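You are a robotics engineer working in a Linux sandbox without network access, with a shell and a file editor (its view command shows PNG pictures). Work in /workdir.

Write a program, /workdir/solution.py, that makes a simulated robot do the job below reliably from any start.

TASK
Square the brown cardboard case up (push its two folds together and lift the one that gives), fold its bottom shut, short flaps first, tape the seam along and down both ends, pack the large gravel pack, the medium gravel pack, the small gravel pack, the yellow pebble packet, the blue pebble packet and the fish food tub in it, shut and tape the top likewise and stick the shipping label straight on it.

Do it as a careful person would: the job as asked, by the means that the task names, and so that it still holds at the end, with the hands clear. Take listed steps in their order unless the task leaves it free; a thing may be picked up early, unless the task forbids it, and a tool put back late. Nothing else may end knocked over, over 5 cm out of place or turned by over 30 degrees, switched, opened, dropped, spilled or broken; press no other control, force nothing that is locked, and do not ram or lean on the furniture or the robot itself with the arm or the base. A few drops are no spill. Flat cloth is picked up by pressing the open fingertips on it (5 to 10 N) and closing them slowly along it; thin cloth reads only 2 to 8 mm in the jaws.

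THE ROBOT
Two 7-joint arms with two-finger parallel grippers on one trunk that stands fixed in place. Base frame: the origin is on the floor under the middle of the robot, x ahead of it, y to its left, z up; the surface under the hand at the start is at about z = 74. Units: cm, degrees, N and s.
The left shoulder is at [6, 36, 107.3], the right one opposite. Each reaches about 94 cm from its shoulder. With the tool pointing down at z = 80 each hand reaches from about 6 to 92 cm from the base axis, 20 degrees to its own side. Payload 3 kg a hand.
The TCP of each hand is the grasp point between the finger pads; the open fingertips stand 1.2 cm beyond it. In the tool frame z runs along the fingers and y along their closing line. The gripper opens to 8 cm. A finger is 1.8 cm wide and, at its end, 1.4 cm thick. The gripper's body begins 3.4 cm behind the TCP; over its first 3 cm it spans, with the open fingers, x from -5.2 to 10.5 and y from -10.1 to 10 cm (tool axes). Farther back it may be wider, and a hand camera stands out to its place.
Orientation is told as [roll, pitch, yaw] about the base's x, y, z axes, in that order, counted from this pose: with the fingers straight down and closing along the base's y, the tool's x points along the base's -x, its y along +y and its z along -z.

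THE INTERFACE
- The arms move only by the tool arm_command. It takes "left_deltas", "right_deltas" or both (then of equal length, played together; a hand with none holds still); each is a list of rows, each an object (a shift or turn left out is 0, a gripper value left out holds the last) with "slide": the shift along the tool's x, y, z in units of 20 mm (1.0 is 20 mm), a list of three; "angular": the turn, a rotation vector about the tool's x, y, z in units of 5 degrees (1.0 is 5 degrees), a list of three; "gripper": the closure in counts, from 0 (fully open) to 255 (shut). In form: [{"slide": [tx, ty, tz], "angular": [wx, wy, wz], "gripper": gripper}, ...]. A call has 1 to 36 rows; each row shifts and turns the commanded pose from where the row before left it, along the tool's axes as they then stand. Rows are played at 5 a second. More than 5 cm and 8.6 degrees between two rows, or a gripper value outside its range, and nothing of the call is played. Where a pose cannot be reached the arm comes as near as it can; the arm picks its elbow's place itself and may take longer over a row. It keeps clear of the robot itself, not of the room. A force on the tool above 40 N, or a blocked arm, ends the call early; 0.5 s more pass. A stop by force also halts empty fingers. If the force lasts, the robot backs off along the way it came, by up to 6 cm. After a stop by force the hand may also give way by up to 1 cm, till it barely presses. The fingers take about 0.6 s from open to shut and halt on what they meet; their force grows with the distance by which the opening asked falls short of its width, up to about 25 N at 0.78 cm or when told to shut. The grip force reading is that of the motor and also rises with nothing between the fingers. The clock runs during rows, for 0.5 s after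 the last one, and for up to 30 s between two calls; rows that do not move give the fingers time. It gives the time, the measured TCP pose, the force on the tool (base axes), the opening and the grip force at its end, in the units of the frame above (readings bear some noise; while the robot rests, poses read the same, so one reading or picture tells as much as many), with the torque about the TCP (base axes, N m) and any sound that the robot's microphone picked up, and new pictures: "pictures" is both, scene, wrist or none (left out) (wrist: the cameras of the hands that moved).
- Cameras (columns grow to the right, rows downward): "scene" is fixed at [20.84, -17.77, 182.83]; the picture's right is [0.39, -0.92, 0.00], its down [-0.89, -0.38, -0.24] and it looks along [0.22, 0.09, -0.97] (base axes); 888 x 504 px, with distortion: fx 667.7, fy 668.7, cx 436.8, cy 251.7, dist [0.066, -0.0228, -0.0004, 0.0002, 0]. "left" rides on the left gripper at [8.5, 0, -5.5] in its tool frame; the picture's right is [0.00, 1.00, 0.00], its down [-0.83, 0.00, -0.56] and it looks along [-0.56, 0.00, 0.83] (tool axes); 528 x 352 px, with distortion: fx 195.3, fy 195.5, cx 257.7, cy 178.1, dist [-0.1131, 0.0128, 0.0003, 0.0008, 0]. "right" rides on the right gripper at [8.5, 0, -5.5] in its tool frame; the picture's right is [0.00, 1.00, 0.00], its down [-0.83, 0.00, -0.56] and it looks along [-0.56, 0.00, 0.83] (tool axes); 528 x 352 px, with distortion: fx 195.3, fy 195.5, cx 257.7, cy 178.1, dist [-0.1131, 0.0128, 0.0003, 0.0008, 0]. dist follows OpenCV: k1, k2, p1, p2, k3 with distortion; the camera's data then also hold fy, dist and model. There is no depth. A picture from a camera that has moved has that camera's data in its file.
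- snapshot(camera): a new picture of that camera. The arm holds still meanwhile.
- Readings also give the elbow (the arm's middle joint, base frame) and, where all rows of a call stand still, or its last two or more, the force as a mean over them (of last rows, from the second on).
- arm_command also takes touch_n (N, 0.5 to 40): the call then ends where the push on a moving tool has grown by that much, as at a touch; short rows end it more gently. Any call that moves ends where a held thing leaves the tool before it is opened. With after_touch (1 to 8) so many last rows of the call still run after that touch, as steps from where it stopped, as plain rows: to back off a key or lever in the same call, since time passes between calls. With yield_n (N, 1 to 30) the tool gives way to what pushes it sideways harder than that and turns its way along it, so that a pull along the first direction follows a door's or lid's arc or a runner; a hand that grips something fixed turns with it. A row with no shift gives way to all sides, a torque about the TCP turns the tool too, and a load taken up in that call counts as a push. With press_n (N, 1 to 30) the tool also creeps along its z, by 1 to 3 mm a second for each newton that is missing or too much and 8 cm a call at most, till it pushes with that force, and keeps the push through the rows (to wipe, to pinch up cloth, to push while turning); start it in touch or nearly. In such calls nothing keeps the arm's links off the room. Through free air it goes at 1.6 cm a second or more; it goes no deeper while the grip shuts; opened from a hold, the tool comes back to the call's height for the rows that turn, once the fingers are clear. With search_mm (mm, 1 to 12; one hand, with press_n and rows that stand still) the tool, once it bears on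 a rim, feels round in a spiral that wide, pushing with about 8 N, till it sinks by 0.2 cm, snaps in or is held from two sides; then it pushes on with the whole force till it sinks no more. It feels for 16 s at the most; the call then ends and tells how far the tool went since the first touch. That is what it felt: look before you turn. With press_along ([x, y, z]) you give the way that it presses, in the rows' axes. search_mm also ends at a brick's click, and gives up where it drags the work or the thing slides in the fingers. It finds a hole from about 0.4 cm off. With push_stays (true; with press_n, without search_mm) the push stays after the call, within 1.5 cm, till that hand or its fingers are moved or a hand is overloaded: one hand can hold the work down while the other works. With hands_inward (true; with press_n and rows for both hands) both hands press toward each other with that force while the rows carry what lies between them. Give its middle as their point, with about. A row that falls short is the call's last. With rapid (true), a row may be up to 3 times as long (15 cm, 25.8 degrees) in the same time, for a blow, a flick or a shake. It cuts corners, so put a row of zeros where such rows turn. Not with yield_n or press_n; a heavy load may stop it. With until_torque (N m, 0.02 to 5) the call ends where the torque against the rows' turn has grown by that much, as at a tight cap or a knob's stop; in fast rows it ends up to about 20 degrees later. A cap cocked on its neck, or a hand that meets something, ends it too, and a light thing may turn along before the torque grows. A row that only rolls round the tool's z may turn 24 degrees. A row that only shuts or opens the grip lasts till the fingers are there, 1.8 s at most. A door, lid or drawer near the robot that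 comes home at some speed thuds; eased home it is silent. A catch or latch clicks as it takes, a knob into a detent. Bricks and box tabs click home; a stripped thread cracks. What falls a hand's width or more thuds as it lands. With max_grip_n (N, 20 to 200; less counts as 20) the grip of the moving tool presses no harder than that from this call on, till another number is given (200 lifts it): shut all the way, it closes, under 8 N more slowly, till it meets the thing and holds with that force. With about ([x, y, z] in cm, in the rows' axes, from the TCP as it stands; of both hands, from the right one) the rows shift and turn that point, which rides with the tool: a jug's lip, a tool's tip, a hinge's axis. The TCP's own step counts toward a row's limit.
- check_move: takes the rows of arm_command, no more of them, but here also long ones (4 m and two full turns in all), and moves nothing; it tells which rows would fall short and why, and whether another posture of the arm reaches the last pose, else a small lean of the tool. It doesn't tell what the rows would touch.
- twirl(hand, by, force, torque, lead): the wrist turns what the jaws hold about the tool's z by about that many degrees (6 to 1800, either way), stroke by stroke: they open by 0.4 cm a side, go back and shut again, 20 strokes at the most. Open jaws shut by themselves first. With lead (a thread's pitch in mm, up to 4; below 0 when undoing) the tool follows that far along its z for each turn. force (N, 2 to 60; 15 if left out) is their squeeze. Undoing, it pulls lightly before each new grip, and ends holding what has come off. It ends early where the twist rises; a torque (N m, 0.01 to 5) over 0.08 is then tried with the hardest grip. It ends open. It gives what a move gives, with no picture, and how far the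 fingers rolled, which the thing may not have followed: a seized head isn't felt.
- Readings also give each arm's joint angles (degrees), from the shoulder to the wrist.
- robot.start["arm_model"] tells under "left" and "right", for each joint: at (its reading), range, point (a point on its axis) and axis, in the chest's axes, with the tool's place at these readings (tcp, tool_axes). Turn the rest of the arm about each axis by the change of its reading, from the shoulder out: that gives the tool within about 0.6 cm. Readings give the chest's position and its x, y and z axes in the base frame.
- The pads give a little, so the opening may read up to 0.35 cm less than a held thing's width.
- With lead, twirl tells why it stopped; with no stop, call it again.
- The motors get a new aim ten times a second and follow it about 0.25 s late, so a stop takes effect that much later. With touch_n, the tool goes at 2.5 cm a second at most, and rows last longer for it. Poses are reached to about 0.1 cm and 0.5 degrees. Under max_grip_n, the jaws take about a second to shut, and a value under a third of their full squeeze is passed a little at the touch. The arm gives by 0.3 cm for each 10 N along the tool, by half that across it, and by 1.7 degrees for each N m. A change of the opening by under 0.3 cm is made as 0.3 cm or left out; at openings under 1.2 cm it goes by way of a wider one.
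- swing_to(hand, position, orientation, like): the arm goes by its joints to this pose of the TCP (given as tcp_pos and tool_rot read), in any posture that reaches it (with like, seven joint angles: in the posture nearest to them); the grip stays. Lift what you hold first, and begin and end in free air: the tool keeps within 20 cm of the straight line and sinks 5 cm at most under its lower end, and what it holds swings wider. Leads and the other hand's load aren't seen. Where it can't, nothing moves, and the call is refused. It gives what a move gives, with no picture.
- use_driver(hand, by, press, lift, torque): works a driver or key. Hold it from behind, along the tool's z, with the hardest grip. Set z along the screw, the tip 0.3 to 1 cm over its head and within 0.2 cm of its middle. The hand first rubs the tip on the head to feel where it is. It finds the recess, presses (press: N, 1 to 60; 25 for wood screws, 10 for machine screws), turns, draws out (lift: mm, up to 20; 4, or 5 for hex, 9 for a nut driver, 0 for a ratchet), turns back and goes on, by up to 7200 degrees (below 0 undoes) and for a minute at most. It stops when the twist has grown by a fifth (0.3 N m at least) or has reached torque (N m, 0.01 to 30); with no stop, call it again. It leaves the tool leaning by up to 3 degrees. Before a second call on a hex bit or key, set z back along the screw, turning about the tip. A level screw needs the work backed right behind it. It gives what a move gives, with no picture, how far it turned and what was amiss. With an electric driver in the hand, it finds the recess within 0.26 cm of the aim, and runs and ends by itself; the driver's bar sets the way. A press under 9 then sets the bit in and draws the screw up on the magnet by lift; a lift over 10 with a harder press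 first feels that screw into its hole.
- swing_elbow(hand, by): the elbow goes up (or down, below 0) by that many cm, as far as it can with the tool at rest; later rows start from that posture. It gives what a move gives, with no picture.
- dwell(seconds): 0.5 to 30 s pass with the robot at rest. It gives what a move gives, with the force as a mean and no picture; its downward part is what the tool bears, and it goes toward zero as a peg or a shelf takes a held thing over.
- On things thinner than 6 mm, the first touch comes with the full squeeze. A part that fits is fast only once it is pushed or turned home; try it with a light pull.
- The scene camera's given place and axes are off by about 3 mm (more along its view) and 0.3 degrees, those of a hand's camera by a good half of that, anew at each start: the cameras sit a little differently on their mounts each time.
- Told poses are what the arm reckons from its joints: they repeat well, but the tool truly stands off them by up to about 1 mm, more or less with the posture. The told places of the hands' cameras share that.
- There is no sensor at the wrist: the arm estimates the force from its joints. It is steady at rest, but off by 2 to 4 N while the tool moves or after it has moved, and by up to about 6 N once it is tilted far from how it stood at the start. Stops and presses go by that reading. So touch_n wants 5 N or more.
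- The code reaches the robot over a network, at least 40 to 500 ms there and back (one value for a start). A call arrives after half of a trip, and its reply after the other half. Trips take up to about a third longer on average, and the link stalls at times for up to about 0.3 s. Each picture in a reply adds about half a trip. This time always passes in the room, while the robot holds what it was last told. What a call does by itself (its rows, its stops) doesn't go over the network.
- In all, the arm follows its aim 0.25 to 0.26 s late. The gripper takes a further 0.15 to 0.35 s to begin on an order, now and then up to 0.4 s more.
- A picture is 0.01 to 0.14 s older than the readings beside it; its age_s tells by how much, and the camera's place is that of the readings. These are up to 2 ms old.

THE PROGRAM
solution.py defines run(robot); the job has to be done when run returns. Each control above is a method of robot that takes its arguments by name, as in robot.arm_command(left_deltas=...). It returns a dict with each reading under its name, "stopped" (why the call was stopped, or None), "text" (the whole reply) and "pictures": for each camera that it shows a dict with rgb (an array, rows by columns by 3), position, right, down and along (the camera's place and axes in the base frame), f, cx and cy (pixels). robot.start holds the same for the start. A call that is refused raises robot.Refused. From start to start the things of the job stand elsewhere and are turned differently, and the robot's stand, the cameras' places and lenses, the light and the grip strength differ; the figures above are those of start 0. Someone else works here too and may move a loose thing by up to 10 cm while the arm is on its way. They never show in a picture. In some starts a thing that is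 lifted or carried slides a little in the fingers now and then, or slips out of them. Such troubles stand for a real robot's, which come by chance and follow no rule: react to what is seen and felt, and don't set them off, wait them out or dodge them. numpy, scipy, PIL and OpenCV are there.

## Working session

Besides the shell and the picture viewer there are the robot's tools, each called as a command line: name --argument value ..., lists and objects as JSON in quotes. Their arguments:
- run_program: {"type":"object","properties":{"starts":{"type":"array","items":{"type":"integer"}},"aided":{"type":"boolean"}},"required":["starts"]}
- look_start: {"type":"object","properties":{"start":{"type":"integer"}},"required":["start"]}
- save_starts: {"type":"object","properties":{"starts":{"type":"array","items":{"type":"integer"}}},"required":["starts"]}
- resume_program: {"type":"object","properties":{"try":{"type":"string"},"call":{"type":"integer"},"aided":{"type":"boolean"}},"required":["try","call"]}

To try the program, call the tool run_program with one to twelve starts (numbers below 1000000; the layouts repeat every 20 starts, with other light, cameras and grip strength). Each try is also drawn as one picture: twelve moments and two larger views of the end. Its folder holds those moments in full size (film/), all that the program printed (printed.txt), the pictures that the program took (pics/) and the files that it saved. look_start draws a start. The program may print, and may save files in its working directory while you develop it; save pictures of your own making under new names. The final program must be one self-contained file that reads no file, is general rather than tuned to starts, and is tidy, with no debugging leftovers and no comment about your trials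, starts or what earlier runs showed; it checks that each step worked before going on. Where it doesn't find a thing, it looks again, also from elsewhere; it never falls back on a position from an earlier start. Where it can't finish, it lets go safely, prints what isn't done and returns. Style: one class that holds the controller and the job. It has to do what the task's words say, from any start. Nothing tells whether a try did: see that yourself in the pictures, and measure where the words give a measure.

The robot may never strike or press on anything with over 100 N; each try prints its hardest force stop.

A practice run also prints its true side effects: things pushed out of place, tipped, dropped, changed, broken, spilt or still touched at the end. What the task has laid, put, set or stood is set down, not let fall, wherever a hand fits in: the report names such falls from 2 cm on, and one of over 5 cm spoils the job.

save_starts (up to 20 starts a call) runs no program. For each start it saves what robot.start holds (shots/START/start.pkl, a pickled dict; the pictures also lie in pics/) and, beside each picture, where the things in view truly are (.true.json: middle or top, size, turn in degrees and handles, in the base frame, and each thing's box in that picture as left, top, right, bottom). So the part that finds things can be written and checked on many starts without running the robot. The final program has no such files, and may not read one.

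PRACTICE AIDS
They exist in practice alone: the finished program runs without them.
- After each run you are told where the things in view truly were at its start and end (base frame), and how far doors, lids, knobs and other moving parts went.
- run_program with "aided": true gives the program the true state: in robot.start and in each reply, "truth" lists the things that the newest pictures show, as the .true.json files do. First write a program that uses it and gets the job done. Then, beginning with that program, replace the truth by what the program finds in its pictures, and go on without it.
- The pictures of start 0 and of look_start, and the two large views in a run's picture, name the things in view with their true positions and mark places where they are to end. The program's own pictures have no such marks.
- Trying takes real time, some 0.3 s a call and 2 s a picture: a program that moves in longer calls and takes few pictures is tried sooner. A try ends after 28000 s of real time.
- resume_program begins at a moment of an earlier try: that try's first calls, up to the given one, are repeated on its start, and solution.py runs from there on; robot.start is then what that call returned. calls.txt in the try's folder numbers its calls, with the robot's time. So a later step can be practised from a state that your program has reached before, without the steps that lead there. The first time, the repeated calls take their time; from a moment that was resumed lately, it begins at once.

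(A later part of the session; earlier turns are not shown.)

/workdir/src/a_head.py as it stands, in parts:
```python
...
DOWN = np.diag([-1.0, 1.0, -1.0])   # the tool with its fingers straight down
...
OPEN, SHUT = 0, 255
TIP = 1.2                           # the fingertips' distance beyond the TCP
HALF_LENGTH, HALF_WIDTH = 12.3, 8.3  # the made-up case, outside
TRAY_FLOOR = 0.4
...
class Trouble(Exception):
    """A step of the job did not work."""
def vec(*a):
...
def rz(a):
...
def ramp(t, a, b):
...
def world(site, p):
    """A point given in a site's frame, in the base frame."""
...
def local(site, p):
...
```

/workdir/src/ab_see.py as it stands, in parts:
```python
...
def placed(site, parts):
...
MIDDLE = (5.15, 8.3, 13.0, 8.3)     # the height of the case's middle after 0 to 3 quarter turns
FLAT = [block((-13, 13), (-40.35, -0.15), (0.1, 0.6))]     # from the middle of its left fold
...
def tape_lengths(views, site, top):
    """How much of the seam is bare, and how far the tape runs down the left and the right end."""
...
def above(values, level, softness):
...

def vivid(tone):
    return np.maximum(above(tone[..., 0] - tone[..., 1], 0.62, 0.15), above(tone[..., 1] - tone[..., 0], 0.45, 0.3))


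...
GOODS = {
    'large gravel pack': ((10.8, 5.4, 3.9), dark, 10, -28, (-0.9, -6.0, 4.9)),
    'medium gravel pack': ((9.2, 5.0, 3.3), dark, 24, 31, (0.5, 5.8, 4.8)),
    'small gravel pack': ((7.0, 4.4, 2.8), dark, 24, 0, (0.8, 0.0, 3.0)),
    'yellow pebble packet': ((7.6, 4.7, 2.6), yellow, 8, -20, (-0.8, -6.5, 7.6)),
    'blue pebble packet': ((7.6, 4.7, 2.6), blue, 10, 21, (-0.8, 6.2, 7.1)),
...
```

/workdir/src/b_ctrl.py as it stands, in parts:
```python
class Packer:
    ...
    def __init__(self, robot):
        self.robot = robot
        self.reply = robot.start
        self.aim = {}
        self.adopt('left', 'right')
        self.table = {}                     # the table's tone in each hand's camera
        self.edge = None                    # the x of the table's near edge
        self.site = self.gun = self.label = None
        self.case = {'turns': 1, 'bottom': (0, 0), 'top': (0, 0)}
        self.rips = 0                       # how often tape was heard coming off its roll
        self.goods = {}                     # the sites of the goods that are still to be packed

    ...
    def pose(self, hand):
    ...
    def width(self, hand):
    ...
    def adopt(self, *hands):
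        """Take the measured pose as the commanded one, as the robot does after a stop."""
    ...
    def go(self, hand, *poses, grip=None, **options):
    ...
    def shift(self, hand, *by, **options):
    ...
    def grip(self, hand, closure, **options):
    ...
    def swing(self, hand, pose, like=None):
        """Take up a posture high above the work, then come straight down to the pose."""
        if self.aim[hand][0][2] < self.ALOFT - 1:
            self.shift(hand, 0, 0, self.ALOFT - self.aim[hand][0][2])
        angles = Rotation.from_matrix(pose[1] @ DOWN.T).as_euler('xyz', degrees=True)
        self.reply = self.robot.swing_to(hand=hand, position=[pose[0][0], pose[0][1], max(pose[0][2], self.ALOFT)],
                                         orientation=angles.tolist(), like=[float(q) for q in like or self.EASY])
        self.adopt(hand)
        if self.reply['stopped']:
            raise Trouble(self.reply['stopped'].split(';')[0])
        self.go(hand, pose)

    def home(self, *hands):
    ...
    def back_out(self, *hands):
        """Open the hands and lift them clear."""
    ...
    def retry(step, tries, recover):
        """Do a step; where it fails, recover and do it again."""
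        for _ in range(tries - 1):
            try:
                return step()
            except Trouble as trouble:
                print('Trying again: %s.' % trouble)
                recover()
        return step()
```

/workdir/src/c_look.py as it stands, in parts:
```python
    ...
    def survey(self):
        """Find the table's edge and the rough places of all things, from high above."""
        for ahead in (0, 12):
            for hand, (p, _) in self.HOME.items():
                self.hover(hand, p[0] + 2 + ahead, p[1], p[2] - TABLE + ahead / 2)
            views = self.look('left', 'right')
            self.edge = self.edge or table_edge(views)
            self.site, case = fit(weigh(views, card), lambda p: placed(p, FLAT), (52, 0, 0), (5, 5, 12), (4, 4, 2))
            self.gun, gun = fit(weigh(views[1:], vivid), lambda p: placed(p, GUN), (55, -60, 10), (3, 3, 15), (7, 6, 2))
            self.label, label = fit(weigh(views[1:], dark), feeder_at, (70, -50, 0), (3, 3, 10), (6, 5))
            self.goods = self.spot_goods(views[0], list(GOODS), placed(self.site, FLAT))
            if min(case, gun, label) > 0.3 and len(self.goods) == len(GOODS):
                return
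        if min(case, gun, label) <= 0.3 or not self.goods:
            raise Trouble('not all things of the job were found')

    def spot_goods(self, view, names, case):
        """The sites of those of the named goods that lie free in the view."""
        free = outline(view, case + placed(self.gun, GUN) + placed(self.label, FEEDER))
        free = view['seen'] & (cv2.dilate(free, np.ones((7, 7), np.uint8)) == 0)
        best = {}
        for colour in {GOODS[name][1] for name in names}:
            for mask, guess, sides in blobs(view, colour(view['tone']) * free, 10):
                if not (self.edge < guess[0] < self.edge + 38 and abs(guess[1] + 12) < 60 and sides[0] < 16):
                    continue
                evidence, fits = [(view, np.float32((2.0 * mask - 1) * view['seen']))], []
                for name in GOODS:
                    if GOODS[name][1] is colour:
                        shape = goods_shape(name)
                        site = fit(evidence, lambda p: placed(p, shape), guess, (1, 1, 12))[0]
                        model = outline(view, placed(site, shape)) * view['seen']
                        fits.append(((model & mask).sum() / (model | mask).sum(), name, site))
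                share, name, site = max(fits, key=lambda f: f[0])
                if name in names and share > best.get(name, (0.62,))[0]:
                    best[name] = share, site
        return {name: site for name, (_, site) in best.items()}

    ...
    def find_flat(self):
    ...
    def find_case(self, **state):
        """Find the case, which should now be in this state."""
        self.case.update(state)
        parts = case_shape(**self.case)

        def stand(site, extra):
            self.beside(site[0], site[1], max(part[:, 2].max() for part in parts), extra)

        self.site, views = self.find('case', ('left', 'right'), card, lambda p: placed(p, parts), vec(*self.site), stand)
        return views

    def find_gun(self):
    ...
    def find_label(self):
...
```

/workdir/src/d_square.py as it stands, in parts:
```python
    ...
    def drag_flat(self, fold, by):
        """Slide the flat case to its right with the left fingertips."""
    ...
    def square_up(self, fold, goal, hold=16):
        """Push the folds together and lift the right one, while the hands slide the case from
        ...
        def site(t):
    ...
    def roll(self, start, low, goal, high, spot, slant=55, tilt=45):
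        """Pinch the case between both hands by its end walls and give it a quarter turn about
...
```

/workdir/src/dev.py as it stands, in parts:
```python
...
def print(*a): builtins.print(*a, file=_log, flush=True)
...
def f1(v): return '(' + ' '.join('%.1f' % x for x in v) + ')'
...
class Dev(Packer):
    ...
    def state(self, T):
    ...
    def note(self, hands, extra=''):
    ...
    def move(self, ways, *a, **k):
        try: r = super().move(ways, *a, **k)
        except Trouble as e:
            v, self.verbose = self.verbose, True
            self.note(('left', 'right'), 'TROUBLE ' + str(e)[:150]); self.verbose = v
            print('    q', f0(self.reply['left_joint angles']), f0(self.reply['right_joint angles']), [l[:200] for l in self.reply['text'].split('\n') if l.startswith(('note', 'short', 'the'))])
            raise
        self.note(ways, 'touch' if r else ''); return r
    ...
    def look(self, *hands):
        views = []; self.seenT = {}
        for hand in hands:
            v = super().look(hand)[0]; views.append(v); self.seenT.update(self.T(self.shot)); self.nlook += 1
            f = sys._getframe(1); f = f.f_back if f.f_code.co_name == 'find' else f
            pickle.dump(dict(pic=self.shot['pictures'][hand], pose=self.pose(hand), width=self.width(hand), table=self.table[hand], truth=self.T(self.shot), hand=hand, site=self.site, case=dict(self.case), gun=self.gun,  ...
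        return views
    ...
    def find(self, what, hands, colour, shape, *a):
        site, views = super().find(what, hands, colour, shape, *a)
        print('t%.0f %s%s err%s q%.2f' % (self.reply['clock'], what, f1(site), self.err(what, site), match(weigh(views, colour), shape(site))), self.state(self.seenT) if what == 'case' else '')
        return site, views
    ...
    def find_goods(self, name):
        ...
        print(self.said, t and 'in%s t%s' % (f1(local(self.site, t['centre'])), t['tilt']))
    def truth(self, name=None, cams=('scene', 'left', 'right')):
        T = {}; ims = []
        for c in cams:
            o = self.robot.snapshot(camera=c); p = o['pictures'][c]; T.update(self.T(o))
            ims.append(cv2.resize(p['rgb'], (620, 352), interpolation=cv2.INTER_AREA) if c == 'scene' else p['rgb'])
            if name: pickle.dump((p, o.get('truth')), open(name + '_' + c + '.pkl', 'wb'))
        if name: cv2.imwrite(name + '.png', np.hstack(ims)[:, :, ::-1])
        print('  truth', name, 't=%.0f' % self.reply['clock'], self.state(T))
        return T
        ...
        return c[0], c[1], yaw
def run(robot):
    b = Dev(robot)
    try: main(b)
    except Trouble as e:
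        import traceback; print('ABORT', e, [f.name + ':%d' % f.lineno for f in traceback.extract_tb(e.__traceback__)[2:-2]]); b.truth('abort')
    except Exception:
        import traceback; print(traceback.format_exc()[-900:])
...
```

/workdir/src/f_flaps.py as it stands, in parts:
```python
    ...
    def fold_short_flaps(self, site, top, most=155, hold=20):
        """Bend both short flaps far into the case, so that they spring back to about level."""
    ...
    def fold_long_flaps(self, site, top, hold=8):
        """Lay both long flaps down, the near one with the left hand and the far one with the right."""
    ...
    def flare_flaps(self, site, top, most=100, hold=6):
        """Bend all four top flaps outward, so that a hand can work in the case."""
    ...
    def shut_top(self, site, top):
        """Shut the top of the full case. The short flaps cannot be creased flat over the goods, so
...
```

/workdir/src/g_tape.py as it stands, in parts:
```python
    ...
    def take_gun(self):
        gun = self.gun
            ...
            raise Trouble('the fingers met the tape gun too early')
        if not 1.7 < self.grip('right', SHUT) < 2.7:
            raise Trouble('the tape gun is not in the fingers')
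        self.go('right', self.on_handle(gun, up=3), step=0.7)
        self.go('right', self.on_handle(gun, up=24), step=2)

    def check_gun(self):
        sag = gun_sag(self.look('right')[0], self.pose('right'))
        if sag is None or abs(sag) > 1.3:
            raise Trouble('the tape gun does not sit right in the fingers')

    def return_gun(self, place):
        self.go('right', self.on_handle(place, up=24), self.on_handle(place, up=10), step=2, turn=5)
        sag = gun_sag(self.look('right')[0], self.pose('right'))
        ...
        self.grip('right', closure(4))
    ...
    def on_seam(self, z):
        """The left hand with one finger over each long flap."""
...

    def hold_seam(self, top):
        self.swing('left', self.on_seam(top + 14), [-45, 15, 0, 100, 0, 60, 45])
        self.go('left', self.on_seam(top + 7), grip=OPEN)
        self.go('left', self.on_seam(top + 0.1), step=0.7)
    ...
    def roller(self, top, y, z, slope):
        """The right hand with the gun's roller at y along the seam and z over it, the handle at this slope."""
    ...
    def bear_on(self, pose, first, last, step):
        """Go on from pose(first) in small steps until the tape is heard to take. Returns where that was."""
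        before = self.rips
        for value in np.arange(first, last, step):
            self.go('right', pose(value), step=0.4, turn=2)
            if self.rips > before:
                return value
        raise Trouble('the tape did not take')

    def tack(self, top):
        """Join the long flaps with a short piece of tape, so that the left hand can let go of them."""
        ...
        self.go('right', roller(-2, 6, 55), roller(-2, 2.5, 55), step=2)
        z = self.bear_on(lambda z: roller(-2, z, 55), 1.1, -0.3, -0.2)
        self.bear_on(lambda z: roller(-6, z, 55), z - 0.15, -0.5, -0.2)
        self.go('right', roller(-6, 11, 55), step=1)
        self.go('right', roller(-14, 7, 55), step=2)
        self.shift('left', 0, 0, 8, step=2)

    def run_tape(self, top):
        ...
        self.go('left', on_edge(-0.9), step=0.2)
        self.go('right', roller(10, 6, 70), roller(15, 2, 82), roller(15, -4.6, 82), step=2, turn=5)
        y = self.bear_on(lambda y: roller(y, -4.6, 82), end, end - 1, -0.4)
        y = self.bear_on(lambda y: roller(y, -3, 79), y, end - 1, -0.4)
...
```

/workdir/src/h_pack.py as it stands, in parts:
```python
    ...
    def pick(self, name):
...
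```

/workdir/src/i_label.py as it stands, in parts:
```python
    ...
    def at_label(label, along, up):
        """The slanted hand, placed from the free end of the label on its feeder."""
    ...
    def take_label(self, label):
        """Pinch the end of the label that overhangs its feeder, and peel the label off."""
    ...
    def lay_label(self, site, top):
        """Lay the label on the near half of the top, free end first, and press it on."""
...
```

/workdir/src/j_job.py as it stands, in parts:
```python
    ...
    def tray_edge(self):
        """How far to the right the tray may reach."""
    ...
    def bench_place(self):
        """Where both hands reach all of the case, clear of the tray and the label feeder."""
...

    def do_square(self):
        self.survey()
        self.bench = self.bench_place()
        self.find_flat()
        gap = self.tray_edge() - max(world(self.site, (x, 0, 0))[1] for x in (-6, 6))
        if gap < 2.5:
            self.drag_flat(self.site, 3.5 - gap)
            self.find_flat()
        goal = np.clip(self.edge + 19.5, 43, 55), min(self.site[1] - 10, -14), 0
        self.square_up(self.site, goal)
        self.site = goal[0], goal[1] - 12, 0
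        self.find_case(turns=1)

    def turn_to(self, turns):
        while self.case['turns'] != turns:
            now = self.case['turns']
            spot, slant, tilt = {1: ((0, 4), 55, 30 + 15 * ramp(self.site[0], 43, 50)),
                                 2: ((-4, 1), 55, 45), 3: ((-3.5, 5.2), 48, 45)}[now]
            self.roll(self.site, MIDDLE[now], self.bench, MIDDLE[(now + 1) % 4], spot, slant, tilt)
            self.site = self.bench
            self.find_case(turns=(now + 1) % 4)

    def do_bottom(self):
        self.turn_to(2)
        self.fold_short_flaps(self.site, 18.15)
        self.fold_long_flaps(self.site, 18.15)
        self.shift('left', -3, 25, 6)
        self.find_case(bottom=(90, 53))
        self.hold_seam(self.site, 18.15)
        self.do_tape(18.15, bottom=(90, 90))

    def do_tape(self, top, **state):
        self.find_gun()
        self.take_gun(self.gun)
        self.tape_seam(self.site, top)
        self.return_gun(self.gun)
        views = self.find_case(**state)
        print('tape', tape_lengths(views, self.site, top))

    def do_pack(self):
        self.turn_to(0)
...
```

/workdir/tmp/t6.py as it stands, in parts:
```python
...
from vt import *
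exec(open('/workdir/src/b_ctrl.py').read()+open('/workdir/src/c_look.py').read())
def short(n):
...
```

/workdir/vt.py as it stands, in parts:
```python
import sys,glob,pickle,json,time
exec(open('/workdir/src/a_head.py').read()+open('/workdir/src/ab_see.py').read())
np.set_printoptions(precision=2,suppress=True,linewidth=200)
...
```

View /workdir/tmp/a.png

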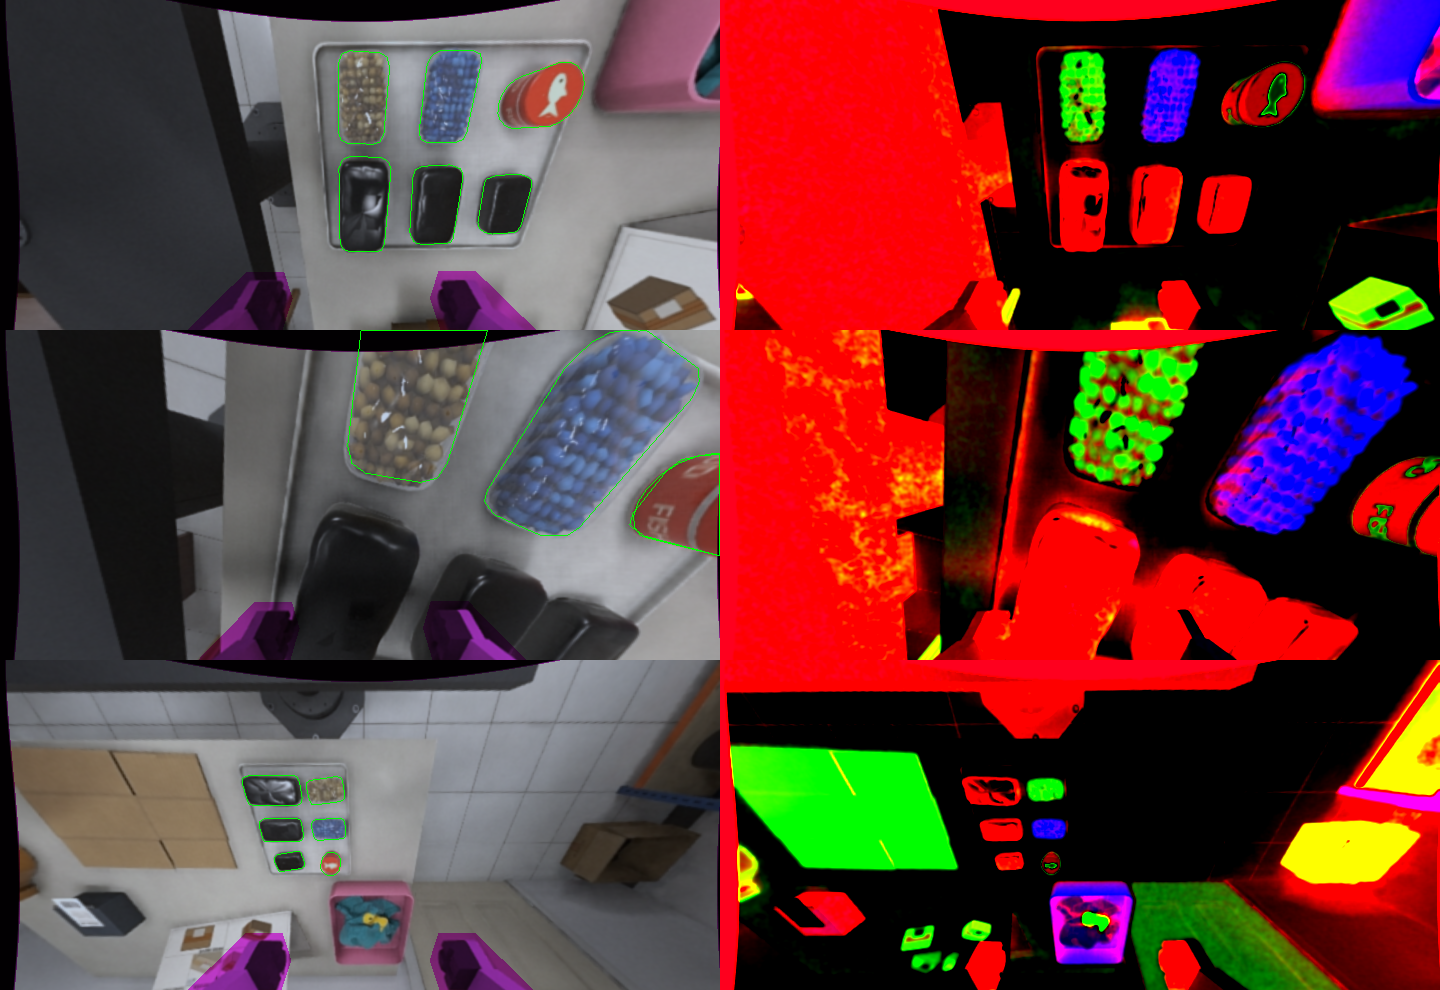

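```bash
cd /workdir && python3 - <<'E'
p='src/ab_see.py'; s=open(p).read()
s=s.replace('''def vivid(tone):''','''def black(tone):
    return np.minimum(above(-tone[..., 2], 0.6, 0.3), above(-abs(cv2.GaussianBlur(tone[..., 0], (0, 0), 1.5)), -0.2, 0.05))


def white(tone):
    return above(tone[..., 1] - tone[..., 0], -0.2, 0.1)


def vivid(tone):''')
s=s.replace("dark, 10, -28","black, 10, -28").replace("dark, 24, 31","black, 24, 31").replace("dark, 24, 0,","black, 24, 0,")
open(p,'w').write(s)

p='src/b_ctrl.py'; s=open(p).read()
a=s.index("        for _ in range(tries - 1):")
s=s[:a]+"""        for attempt in range(tries):
            try:
                if attempt:
                    recover()
                return step()
            except Trouble as trouble:
                if attempt == tries - 1:
                    raise
                print('Trying again, as %s.' % trouble)
"""
s=s.replace("""        self.reply = self.robot.swing_to(hand=hand, position=[pose[0][0], pose[0][1], max(pose[0][2], self.ALOFT)],
                                         orientation=angles.tolist(), like=[float(q) for q in like or self.EASY])
""","""        try:
            self.reply = self.robot.swing_to(hand=hand, position=[pose[0][0], pose[0][1], max(pose[0][2], self.ALOFT)],
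                                             orientation=angles.tolist(), like=[float(q) for q in like or self.EASY])
        except self.robot.Refused as refusal:
            raise Trouble('the %s arm could not swing: %s' % (hand, refusal)) from refusal
""")
open(p,'w').write(s)

p='src/c_look.py'; s=open(p).read()
s=s.replace("""            self.goods = self.spot_goods(views[0], list(GOODS), placed(self.site, FLAT))
""","""            self.goods.update(self.spot_goods(views[0], GOODS, placed(self.site, FLAT), self.site[1] - 5))
""")
s=s.replace("def spot_goods(self, view, names, case):","def spot_goods(self, view, names, case, left_of=-70):")
s=s.replace("abs(guess[1] + 12) < 60","left_of < guess[1] < 48")
s=s.replace("""placed(p, parts), vec(*self.site), stand)""","""placed(p, parts), vec(*self.site), stand, 0.38)""")
open(p,'w').write(s)

p='src/g_tape.py'; s=open(p).read()
s=s.replace('''Returns where that was."""''','''Returns where that was,
        or first if it never did."""''')
s=s.replace("""        raise Trouble('the tape did not take')

""","""        return first

""")
s=s.replace("""        z = self.bear_on(lambda z: roller(-2, z, 55), 1.1, -0.3, -0.2)
""","""        before = self.rips
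        z = self.bear_on(lambda z: roller(-2, z, 55), 1.1, -0.3, -0.2)
""")
s=s.replace("""        self.shift('left', 0, 0, 8, step=2)
""","""        if self.rips < before + 2:
            raise Trouble('the tape did not take')
        self.shift('left', 0, 0, 8, step=2)
""")
s=s.replace("roller(15, -4.6, 82)","roller(15, -5, 83)").replace("roller(y, -4.6, 82)","roller(y, -5, 83)")
s=s.replace("""    def hold_seam(self, top):
        self.swing('left', self.on_seam(top + 14), [-45, 15, 0, 100, 0, 60, 45])
""","""    def over_seam(self, top):
        self.swing('left', self.on_seam(top + 14), [-45, 15, 0, 100, 0, 60, 45])

    def hold_seam(self, top):
        self.over_seam(top)
""")
s+='''
    def holds_gun(self):
        return 1.7 < self.width('right') < 2.7

    def use_gun(self, top, works):
        """Do the works with the tape gun and lay it back. If it shifts in the fingers or leaves them, take it anew."""
        def use():
            self.take_gun()
            while works:
                works[0](top)
                works.pop(0)
            self.return_gun()

        def recover():
            self.shift('left', 0, 0, 1, step=0.3)
            self.adopt('left')
            if self.tack in works:
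                self.go('left', self.on_seam(top - 0.5), step=0.2)
            else:
                self.shift('left', 0, 0, 8, step=2)
            self.let_go_right()
            self.find_gun()

        self.find_gun()
        self.gun_place = self.gun
        self.retry(use, 7, recover)

    def let_go_right(self):
        if self.holds_gun():
            self.shift('right', 0, 0, max(0.0, self.ALOFT - self.aim['right'][0][2]), step=1.5)
            self.return_gun()
        else:
            self.back_out('right')

    def seal(self, top, shut, **state):
        """Tape the end that is up. shut() closes its flaps and leaves the left hand on them."""
        bare = 2 * HALF_LENGTH
        for _ in range(3):
            if bare > HALF_LENGTH:
                shut()
                self.use_gun(top, [self.tack, self.run_tape])
            else:
                self.over_seam(top)
                self.use_gun(top, [self.run_tape])
            bare, legs = tape_lengths(self.find_case(**state), self.site, top)
            print('Tape: %.1f cm of the seam are bare, and it runs %.1f and %.1f cm down the ends.' % (bare, *legs))
            if bare <= 1.5 and min(legs) >= 5:
                return
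        raise Trouble('the tape does not cover the seam and both ends')
'''
s=s.replace("""    def return_gun(self, place):
""","""    def return_gun(self):
        place = self.gun_place
""")
s=s.replace("""        if not 1.7 < self.grip('right', SHUT) < 2.7:
""","""        self.grip('right', SHUT)
        if not self.holds_gun():
""")
open(p,'w').write(s)

p='src/b_ctrl.py'; s=open(p).read()
s=s.replace("""        self.site = self.gun = self.label = None
""","""        self.site = self.gun = self.label = None    # where the case, the tape gun and the label were last seen
        self.bench = self.gun_place = None          # where the case is worked on, and where the gun belongs
""")
open(p,'w').write(s)

p='src/h_pack.py'; s=open(p).read()
s+='''
    def pack(self, name):
        def once():
            self.find_goods(name)
            self.pick(name)
            self.place(name)

        self.retry(once, 5, lambda: self.back_out('left'))
        del self.goods[name]
'''
open(p,'w').write(s)

p='src/j_job.py'; s=open(p).read()
a=s.index("    def do_square")
s=s[:a]+'''    def do_square(self):
        def once():
            self.find_flat()
            gap = self.tray_edge() - max(world(self.site, (x, 0, 0))[1] for x in (-6, 6))
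            if gap < 2.5:
                self.drag_flat(self.site, 3.5 - gap)
                self.find_flat()
            goal = np.clip(self.edge + 19.5, 43, 55), min(self.site[1] - 10, -14), 0
            self.square_up(self.site, goal)
            self.site = goal[0], goal[1] - 12, 0

        self.survey()
        self.bench = self.bench_place()
        self.retry(once, 4, lambda: self.back_out('left', 'right'))
        self.find_case(turns=1)

    def turn_to(self, turns):
        while self.case['turns'] != turns:
            now = self.case['turns']
            spot, slant, tilt = {1: ((0, 4), 55, 30 + 15 * ramp(self.site[0], 43, 50)),
                                 2: ((-4, 1), 55, 45), 3: ((-3.5, 5.2), 48, 45)}[now]
            self.roll(self.site, MIDDLE[now], self.bench, MIDDLE[(now + 1) % 4], spot, slant, tilt)
            self.site = self.bench
            self.find_case(turns=(now + 1) % 4)

    def do_bottom(self):
        top = MIDDLE[2] + 5.15
        self.turn_to(2)
        self.fold_short_flaps(self.site, top)
        self.fold_long_flaps(self.site, top)
        self.shift('left', -3, 25, 6)
        self.find_case(bottom=(90, 53))
        self.seal(top, lambda: self.hold_seam(top), bottom=(90, 90))

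    def do_pack(self):
        self.turn_to(0)
        self.flare_flaps(self.site, HEIGHT)
        self.shift('left', -3, 25, 6)
        self.find_case(top=(-57, -57))
        self.home('right')
        self.swing('left', (vec(self.edge + 18, self.site[1] + 38, 105), rz(180) @ DOWN), [-10, 10, 0, 120, 0, 60, -150])
        for name in GOODS:
            self.pack(name)
        self.find_case()

    def do_top(self):
        self.seal(HEIGHT, lambda: self.shut_top(self.site, HEIGHT), top=(90, 90))

    def do_label(self):
        self.home('left')
        self.find_label()
        self.swing('right', self.at_label(self.label, -4, 15), [-34, 26, 35, 123, 40, -13, 38])
        self.take_label(self.label)
        self.lay_label(self.site, HEIGHT)
        self.find_case()
        self.home()
'''
open(p,'w').write(s)
p='src/a_head.py'; s=open(p).read()
s=s.replace("HALF_LENGTH, HALF_WIDTH = 12.3, 8.3  # the made-up case, outside","HALF_LENGTH, HALF_WIDTH, HEIGHT = 12.3, 8.3, 10.3   # the made-up case, outside")
open(p,'w').write(s)
p='src/dev.py'; s=open(p).read()
s=s.replace("""    def truth(self, name=None""","""    def check_gun(self):
        try: super().check_gun()
        except Trouble: print('   slid', self.state(self.seenT)); raise
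    def truth(self, name=None""")
s=s.replace("f = f.f_back if f.f_code.co_name == 'find' else f","f = f.f_back.f_back if f.f_code.co_name == 'find' else f")
s=s.replace("'v%02d_%s_%s.pkl' % (self.nlook, f.f_code.co_name, hand)","'v%02d_%s_%s.pkl' % (self.nlook, f.f_code.co_name, hand)")
s=s.replace("print('t%.0f %s%s err%s q%.2f' % (self.reply['clock'], what","print('c%d %s%s err%s q%.2f' % (self.robot.n, what")
s=s.replace("""def run(robot):
    b = Dev(robot)""","""class Count:
    def __init__(self, robot): self.r, self.n, self.start, self.Refused = robot, 0, robot.start, robot.Refused
    def __getattr__(self, name):
        def call(**k):
            self.n += 1; return getattr(self.r, name)(**k)
        return call
def run(robot):
    b = Dev(Count(robot))""")
s=s.replace("self.note(('left', 'right'), 'TROUBLE ' + str(e)[:150])","self.note(('left', 'right'), 'c%d TROUBLE ' % self.robot.n + str(e)[:150])")
open(p,'w').write(s)
E
cat > src/xall.py <<'E'
def main(b):
    b.do_square(); b.do_bottom(); b.do_pack(); b.truth('packed'); b.do_top(); b.do_label(); t = b.seenT.get('label')
    print('label', t and (f1(local(b.site, t['centre'])), t['yaw'] - b.site[2], t['tilt'])); b.truth('end')
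E
./mk.sh xall.py
```

```text
(no output)
```

run_program --starts '[15,5,1,8]' --aided true

```text
start 15: the program ran to its end; ended at 632 s after 307 calls; force stops 0; side effects: none; picture: runs/077_start15/film.png
truly, at the start (base frame, cm): brown cardboard case middle [38.9, -24.4, 74.1], turned -92.0 degrees; large gravel pack middle [32.7, 2.0, 76.3], turned -92.0 degrees; brown cardboard case inside top [34.5, -24.3, 82.3], turned -92.0 degrees; medium gravel pack middle [41.0, 2.0, 76.0], turned -89.0 degrees; small gravel pack middle [49.3, 2.0, 75.8], turned -86.0 degrees; yellow pebble packet middle [32.7, 12.7, 75.7], turned -88.0 degrees; blue pebble packet middle [41.0, 12.7, 75.7], turned -93.0 degrees; fish food tub middle [49.3, 12.7, 76.3], turned -90.0 degrees; shipping label middle [61.5, -55.0, 81.5], turned -90.0 degrees; brown cardboard case back wall middle [38.4, -40.4, 75.0], turned to 178.0 degrees (shut 90.0, open 0.0); brown cardboard case left wall middle [39.1, -20.4, 74.8], turned to 2.0 degrees (shut 90.0, open 0.0); brown cardboard case front top flap middle [48.0, -24.7, 74.1], turned to 0.0 degrees (shut 90.0, open 0.0); brown cardboard case back top flap middle [47.4, -40.7, 75.0], turned to 0.0 degrees (shut 90.0, open 0.0); brown cardboard case left top flap middle [47.7, -20.7, 74.8], turned to 0.0 degrees (shut 90.0, open 0.0); teal t-shirt middle [71.1, 22.9, 77.4], its own corners (two of the hem, then the upper outer ends) [[72.3, 19.7, 75.2], [73.0, 22.3, 74.5], [79.8, 28.8, 74.5], [61.2, 20.2, 74.6]], the middle of its top edge [69.5, 27.3, 74.6], 21% lying open; brown cardboard case front bottom flap middle [29.9, -24.1, 74.1], turned to 0.0 degrees (shut 90.0, open 0.0)
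truly, at the end (base frame, cm): brown cardboard case middle [54.2, -31.1, 79.1], turned -89.0 degrees; large gravel pack middle [44.6, -39.4, 76.6], turned 179.0 degrees; brown cardboard case inside top [46.0, -31.2, 74.7], turned -89.0 degrees; medium gravel pack middle [41.0, 2.0, 76.0], turned -89.0 degrees; small gravel pack middle [49.3, 2.0, 75.8], turned -86.0 degrees; yellow pebble packet middle [32.7, 12.7, 75.7], turned -88.0 degrees; blue pebble packet middle [41.0, 12.7, 75.7], turned -93.0 degrees; fish food tub middle [49.3, 12.7, 76.3], turned -90.0 degrees; shipping label middle [61.5, -55.0, 81.5], turned -90.0 degrees; brown cardboard case back top flap middle [34.5, -31.7, 86.4], turned to -55.8 degrees (shut 90.0, open 0.0); brown cardboard case left top flap middle [45.7, -15.8, 86.1], turned to -56.0 degrees (shut 90.0, open 0.0); brown cardboard case front top flap middle [57.6, -31.0, 86.3], turned to -58.4 degrees (shut 90.0, open 0.0); brown cardboard case right top flap middle [46.3, -46.9, 86.0], turned to -57.1 degrees (shut 90.0, open 0.0); brown cardboard case back wall middle [37.9, -31.6, 79.1], turned to 91.5 degrees (shut 90.0, open 0.0); brown cardboard case left wall middle [45.8, -19.2, 79.1], turned to 88.5 degrees (shut 90.0, open 0.0); brown cardboard case right wall middle [46.1, -43.5, 79.1], turned to 88.5 degrees (shut 90.0, open 0.0)
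truly, parts that move: brown cardboard case back wall turns from 90 (shut) to 0 (open) degrees: 178 at the start, 46.7 to 178 on the way, 91.5 at the end; brown cardboard case left wall turns from 90 (shut) to 0 (open) degrees: 2 at the start, 2 to 133.3 on the way, 88.5 at the end; brown cardboard case front top flap turns from 90 (shut) to 0 (open) degrees: 0 at the start, -100.3 to 1.4 on the way, -58.4 at the end; brown cardboard case back top flap turns from 90 (shut) to 0 (open) degrees: 0 at the start, -96 to 1.1 on the way, -55.8 at the end; brown cardboard case left top flap turns from 90 (shut) to 0 (open) degrees: 0 at the start, -96.3 to 0 on the way, -56 at the end; brown cardboard case front bottom flap turns from 90 (shut) to 0 (open) degrees: 0 at the start, 0 to 90.3 on the way, 90.3 at the end; brown cardboard case back bottom flap turns from 90 (shut) to 0 (open) degrees: 0 at the start, 0 to 90.3 on the way, 90 at the end; brown cardboard case left bottom flap turns from 90 (shut) to 0 (open) degrees: 0 at the start, 0 to 149.8 on the way, 90 at the end

start 5: the program ran to its end; ended at 782 s after 375 calls; force stops 0; side effects: none; picture: runs/077_start5/film.png
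truly, at the start (base frame, cm): brown cardboard case middle [53.4, -15.6, 74.1], turned -78.0 degrees; large gravel pack middle [45.4, 8.3, 76.3], turned -91.0 degrees; brown cardboard case inside top [49.0, -16.5, 82.3], turned -78.0 degrees; medium gravel pack middle [53.7, 8.4, 76.0], turned -88.0 degrees; small gravel pack middle [62.0, 8.5, 75.8], turned -85.0 degrees; yellow pebble packet middle [45.3, 19.0, 75.7], turned -87.0 degrees; blue pebble packet middle [53.6, 19.1, 75.7], turned -92.0 degrees; fish food tub middle [61.9, 19.2, 76.3], turned -89.0 degrees; shipping label middle [76.5, -50.0, 81.5], turned -90.0 degrees; order tray middle [53.6, 12.9, 74.6], turned -89.0 degrees; brown cardboard case back wall middle [56.5, -31.3, 75.0], turned to 178.0 degrees (shut 90.0, open 0.0); brown cardboard case back top flap middle [65.4, -29.5, 75.0], turned to 0.0 degrees (shut 90.0, open 0.0); brown cardboard case back bottom flap middle [47.7, -33.1, 75.0], turned to 0.0 degrees (shut 90.0, open 0.0); brown cardboard case front top flap middle [62.2, -13.8, 74.1], turned to 0.0 degrees (shut 90.0, open 0.0); brown cardboard case left wall middle [52.6, -11.7, 74.8], turned to 2.0 degrees (shut 90.0, open 0.0); brown cardboard case left top flap middle [61.1, -10.0, 74.8], turned to 0.0 degrees (shut 90.0, open 0.0)
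truly, at the end (base frame, cm): brown cardboard case middle [61.9, -25.8, 79.1], turned -92.0 degrees; large gravel pack middle [54.2, -34.5, 77.0], turned 179.0 degrees; brown cardboard case inside top [53.5, -25.4, 75.1], turned -92.0 degrees; medium gravel pack middle [55.8, -18.8, 76.6], turned 174.0 degrees; small gravel pack middle [54.7, -24.5, 76.1], turned 172.0 degrees; yellow pebble packet middle [52.0, -28.1, 77.1], turned 180.0 degrees; blue pebble packet middle [53.0, -19.1, 79.7], turned -179.0 degrees; fish food tub middle [59.5, -23.1, 78.8], turned -2.0 degrees; shipping label middle [76.5, -50.0, 81.5], turned -90.0 degrees; brown cardboard case right top flap middle [53.7, -41.5, 86.1], turned to -62.0 degrees (shut 90.0, open 0.0); brown cardboard case left top flap middle [54.6, -10.1, 86.2], turned to -60.4 degrees (shut 90.0, open 0.0)
truly, parts that move: brown cardboard case back wall turns from 90 (shut) to 0 (open) degrees: 178 at the start, 46.6 to 178 on the way, 92.4 at the end; brown cardboard case back top flap turns from 90 (shut) to 0 (open) degrees: 0 at the start, -87.4 to 0.7 on the way, -50.1 at the end; brown cardboard case back bottom flap turns from 90 (shut) to 0 (open) degrees: 0 at the start, 0 to 90.3 on the way, 86.7 at the end; brown cardboard case front top flap turns from 90 (shut) to 0 (open) degrees: 0 at the start, -115.7 to 1.8 on the way, -67.6 at the end; brown cardboard case left wall turns from 90 (shut) to 0 (open) degrees: 2 at the start, 2 to 133.4 on the way, 87.6 at the end; brown cardboard case left top flap turns from 90 (shut) to 0 (open) degrees: 0 at the start, -103.6 to 0.1 on the way, -60.4 at the end; brown cardboard case front bottom flap turns from 90 (shut) to 0 (open) degrees: 0 at the start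, 0 to 90.3 on the way, 90.1 at the end; brown cardboard case left bottom flap turns from 90 (shut) to 0 (open) degrees: 0 at the start, 0 to 145.1 on the way, 89.7 at the end

start 1: the program ran to its end; ended at 449 s after 249 calls; force stops 0; side effects: order box back bottom is still touched; order box front bottom is still touched; picture: runs/077_start1/film.png
truly, at the start (base frame, cm): brown cardboard case middle [44.6, -13.7, 74.1], turned -95.0 degrees; large gravel pack middle [47.1, 15.1, 76.3], turned 4.0 degrees; brown cardboard case inside top [40.1, -13.3, 82.3], turned -95.0 degrees; medium gravel pack middle [46.2, 23.3, 76.0], turned 7.0 degrees; small gravel pack middle [45.3, 31.6, 75.8], turned 10.0 degrees; yellow pebble packet middle [36.4, 14.0, 75.7], turned 8.0 degrees; blue pebble packet middle [35.5, 22.2, 75.7], turned 3.0 degrees; fish food tub middle [34.7, 30.5, 76.3], turned 6.0 degrees; shipping label middle [63.6, -49.3, 81.5], turned -88.0 degrees; order tray middle [41.7, 22.9, 74.6], turned 6.0 degrees; teal t-shirt middle [71.1, 27.9, 77.4], its own corners (two of the hem, then the upper outer ends) [[72.3, 24.7, 75.2], [73.0, 27.3, 74.5], [79.8, 33.8, 74.5], [61.2, 25.2, 74.6]], the middle of its top edge [69.5, 32.3, 74.6], 21% lying open; pink washing tub middle [71.0, 27.8, 77.5], turned 0.0 degrees; brown cardboard case back top flap middle [52.2, -30.4, 75.0], turned to 0.0 degrees (shut 90.0, open 0.0); cardboard case leaflet middle [81.2, -11.6, 87.3], turned -82.0 degrees; brown cardboard case right top flap middle [51.5, -34.3, 74.4], turned to -0.0 degrees (shut 90.0, open 0.0); brown cardboard case front top flap middle [53.6, -14.4, 74.1], turned to 0.0 degrees (shut 90.0, open 0.0)
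truly, at the end (base frame, cm): brown cardboard case middle [38.3, -24.6, 87.0], turned -91.0 degrees; large gravel pack middle [47.1, 15.1, 76.3], turned 4.0 degrees; brown cardboard case inside top [46.4, -24.7, 91.5], turned -91.0 degrees; medium gravel pack middle [46.2, 23.3, 76.0], turned 7.0 degrees; small gravel pack middle [45.3, 31.6, 75.8], turned 10.0 degrees; yellow pebble packet middle [36.4, 14.0, 75.7], turned 8.0 degrees; blue pebble packet middle [35.5, 22.2, 75.7], turned 3.0 degrees; fish food tub middle [34.7, 30.5, 76.3], turned 6.0 degrees; shipping label middle [63.6, -49.3, 81.5], turned -88.0 degrees; brown cardboard case left bottom flap middle [46.4, -16.9, 91.6], turned to 90.9 degrees (shut 90.0, open 0.0); brown cardboard case left wall middle [46.7, -12.9, 87.0], turned to 87.7 degrees (shut 90.0, open 0.0); brown cardboard case front bottom flap middle [42.3, -24.7, 92.0], turned to 90.3 degrees (shut 90.0, open 0.0); brown cardboard case back bottom flap middle [50.5, -25.4, 92.0], turned to 90.3 degrees (shut 90.0, open 0.0); brown cardboard case back wall middle [54.5, -25.5, 87.0], turned to 92.3 degrees (shut 90.0, open 0.0); brown cardboard case right bottom flap middle [46.4, -33.2, 91.6], turned to 91.5 degrees (shut 90.0, open 0.0); brown cardboard case left top flap middle [46.6, -12.9, 78.3], turned to 0.6 degrees (shut 90.0, open 0.0)
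truly, parts that move: brown cardboard case back top flap turns from 90 (shut) to 0 (open) degrees: 0 at the start, 0 to 0 on the way, -0 at the end; brown cardboard case right top flap turns from 90 (shut) to 0 (open) degrees: -0 at the start, -0 to -0 on the way, -0 at the end; brown cardboard case front top flap turns from 90 (shut) to 0 (open) degrees: 0 at the start, 0 to 0.1 on the way, 0.1 at the end; brown cardboard case back wall turns from 90 (shut) to 0 (open) degrees: 178 at the start, 46.2 to 178 on the way, 92.3 at the end; brown cardboard case left top flap turns from 90 (shut) to 0 (open) degrees: 0 at the start, 0 to 0.6 on the way, 0.6 at the end; brown cardboard case right bottom flap turns from 90 (shut) to 0 (open) degrees: -0 at the start, -0 to 150.2 on the way, 91.5 at the end; brown cardboard case right wall turns from 90 (shut) to 0 (open) degrees: 2 at the start, 2 to 133.8 on the way, 87.6 at the end; brown cardboard case left wall turns from 90 (shut) to 0 (open) degrees: 2 at the start, 2 to 91.1 on the way, 87.7 at the end

start 8: the program ran to its end; ended at 820 s after 371 calls; force stops 0; side effects: none; picture: runs/077_start8/film.png
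truly, at the start (base frame, cm): brown cardboard case middle [64.0, -10.0, 74.1], turned -90.0 degrees; large gravel pack middle [51.2, 24.1, 76.3], turned -96.0 degrees; brown cardboard case inside top [59.5, -10.0, 82.3], turned -90.0 degrees; medium gravel pack middle [59.5, 23.5, 76.0], turned -93.0 degrees; small gravel pack middle [67.8, 23.0, 75.8], turned -90.0 degrees; yellow pebble packet middle [51.9, 34.7, 75.7], turned -92.0 degrees; blue pebble packet middle [60.2, 34.2, 75.7], turned -97.0 degrees; fish food tub middle [68.5, 33.7, 76.3], turned -94.0 degrees; shipping label middle [81.5, -45.0, 81.5], turned -90.0 degrees; order tray middle [59.8, 28.0, 74.6], turned -94.0 degrees; brown cardboard case back bottom flap middle [55.0, -26.0, 75.0], turned to 0.0 degrees (shut 90.0, open 0.0); brown cardboard case back wall middle [64.0, -26.0, 75.0], turned to 178.0 degrees (shut 90.0, open 0.0); brown cardboard case back top flap middle [73.1, -26.0, 75.0], turned to 0.0 degrees (shut 90.0, open 0.0); brown cardboard case front bottom flap middle [55.0, -10.0, 74.1], turned to 0.0 degrees (shut 90.0, open 0.0); brown cardboard case left bottom flap middle [55.3, -6.0, 74.8], turned to 0.0 degrees (shut 90.0, open 0.0); teal t-shirt middle [91.1, 32.9, 77.4], its own corners (two of the hem, then the upper outer ends) [[92.3, 29.7, 75.2], [92.9, 32.3, 74.5], [99.7, 38.8, 74.5], [81.2, 30.2, 74.6]], the middle of its top edge [89.4, 37.3, 74.6], 21% lying open
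truly, at the end (base frame, cm): brown cardboard case middle [61.4, -21.3, 79.1], turned -91.0 degrees; large gravel pack middle [51.9, -29.5, 76.6], turned -179.0 degrees; brown cardboard case inside top [53.2, -21.1, 74.7], turned -91.0 degrees; medium gravel pack middle [59.5, 23.5, 76.0], turned -93.0 degrees; small gravel pack middle [67.8, 23.0, 75.8], turned -90.0 degrees; yellow pebble packet middle [51.9, 34.7, 75.7], turned -92.0 degrees; blue pebble packet middle [60.2, 34.2, 75.7], turned -97.0 degrees; fish food tub middle [68.5, 33.7, 76.3], turned -94.0 degrees; shipping label middle [81.5, -45.0, 81.5], turned -90.0 degrees; brown cardboard case front top flap middle [64.8, -21.4, 86.3], turned to -58.2 degrees (shut 90.0, open 0.0); brown cardboard case right top flap middle [53.0, -37.0, 86.0], turned to -56.6 degrees (shut 90.0, open 0.0); brown cardboard case back top flap middle [41.6, -21.5, 86.3], turned to -58.0 degrees (shut 90.0, open 0.0); brown cardboard case left top flap middle [53.4, -5.9, 86.0], turned to -56.9 degrees (shut 90.0, open 0.0); brown cardboard case right wall middle [52.9, -33.6, 79.1], turned to 87.8 degrees (shut 90.0, open 0.0); brown cardboard case back wall middle [45.1, -21.5, 79.1], turned to 92.2 degrees (shut 90.0, open 0.0); brown cardboard case left wall middle [53.5, -9.3, 79.1], turned to 87.8 degrees (shut 90.0, open 0.0)
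truly, parts that move: brown cardboard case back bottom flap turns from 90 (shut) to 0 (open) degrees: 0 at the start, 0 to 90.4 on the way, 90 at the end; brown cardboard case back wall turns from 90 (shut) to 0 (open) degrees: 178 at the start, 46.5 to 178 on the way, 92.2 at the end; brown cardboard case back top flap turns from 90 (shut) to 0 (open) degrees: 0 at the start, -99.1 to 1.7 on the way, -58 at the end; brown cardboard case front bottom flap turns from 90 (shut) to 0 (open) degrees: 0 at the start, 0 to 90.4 on the way, 90.3 at the end; brown cardboard case left bottom flap turns from 90 (shut) to 0 (open) degrees: 0 at the start, 0 to 152.9 on the way, 90.5 at the end; brown cardboard case left wall turns from 90 (shut) to 0 (open) degrees: 2 at the start, 2 to 133.5 on the way, 87.8 at the end; brown cardboard case front top flap turns from 90 (shut) to 0 (open) degrees: 0 at the start, -99.8 to 2.4 on the way, -58.2 at the end; brown cardboard case left top flap turns from 90 (shut) to 0 (open) degrees: 0 at the start, -97.5 to 0.1 on the way, -56.9 at the end
```

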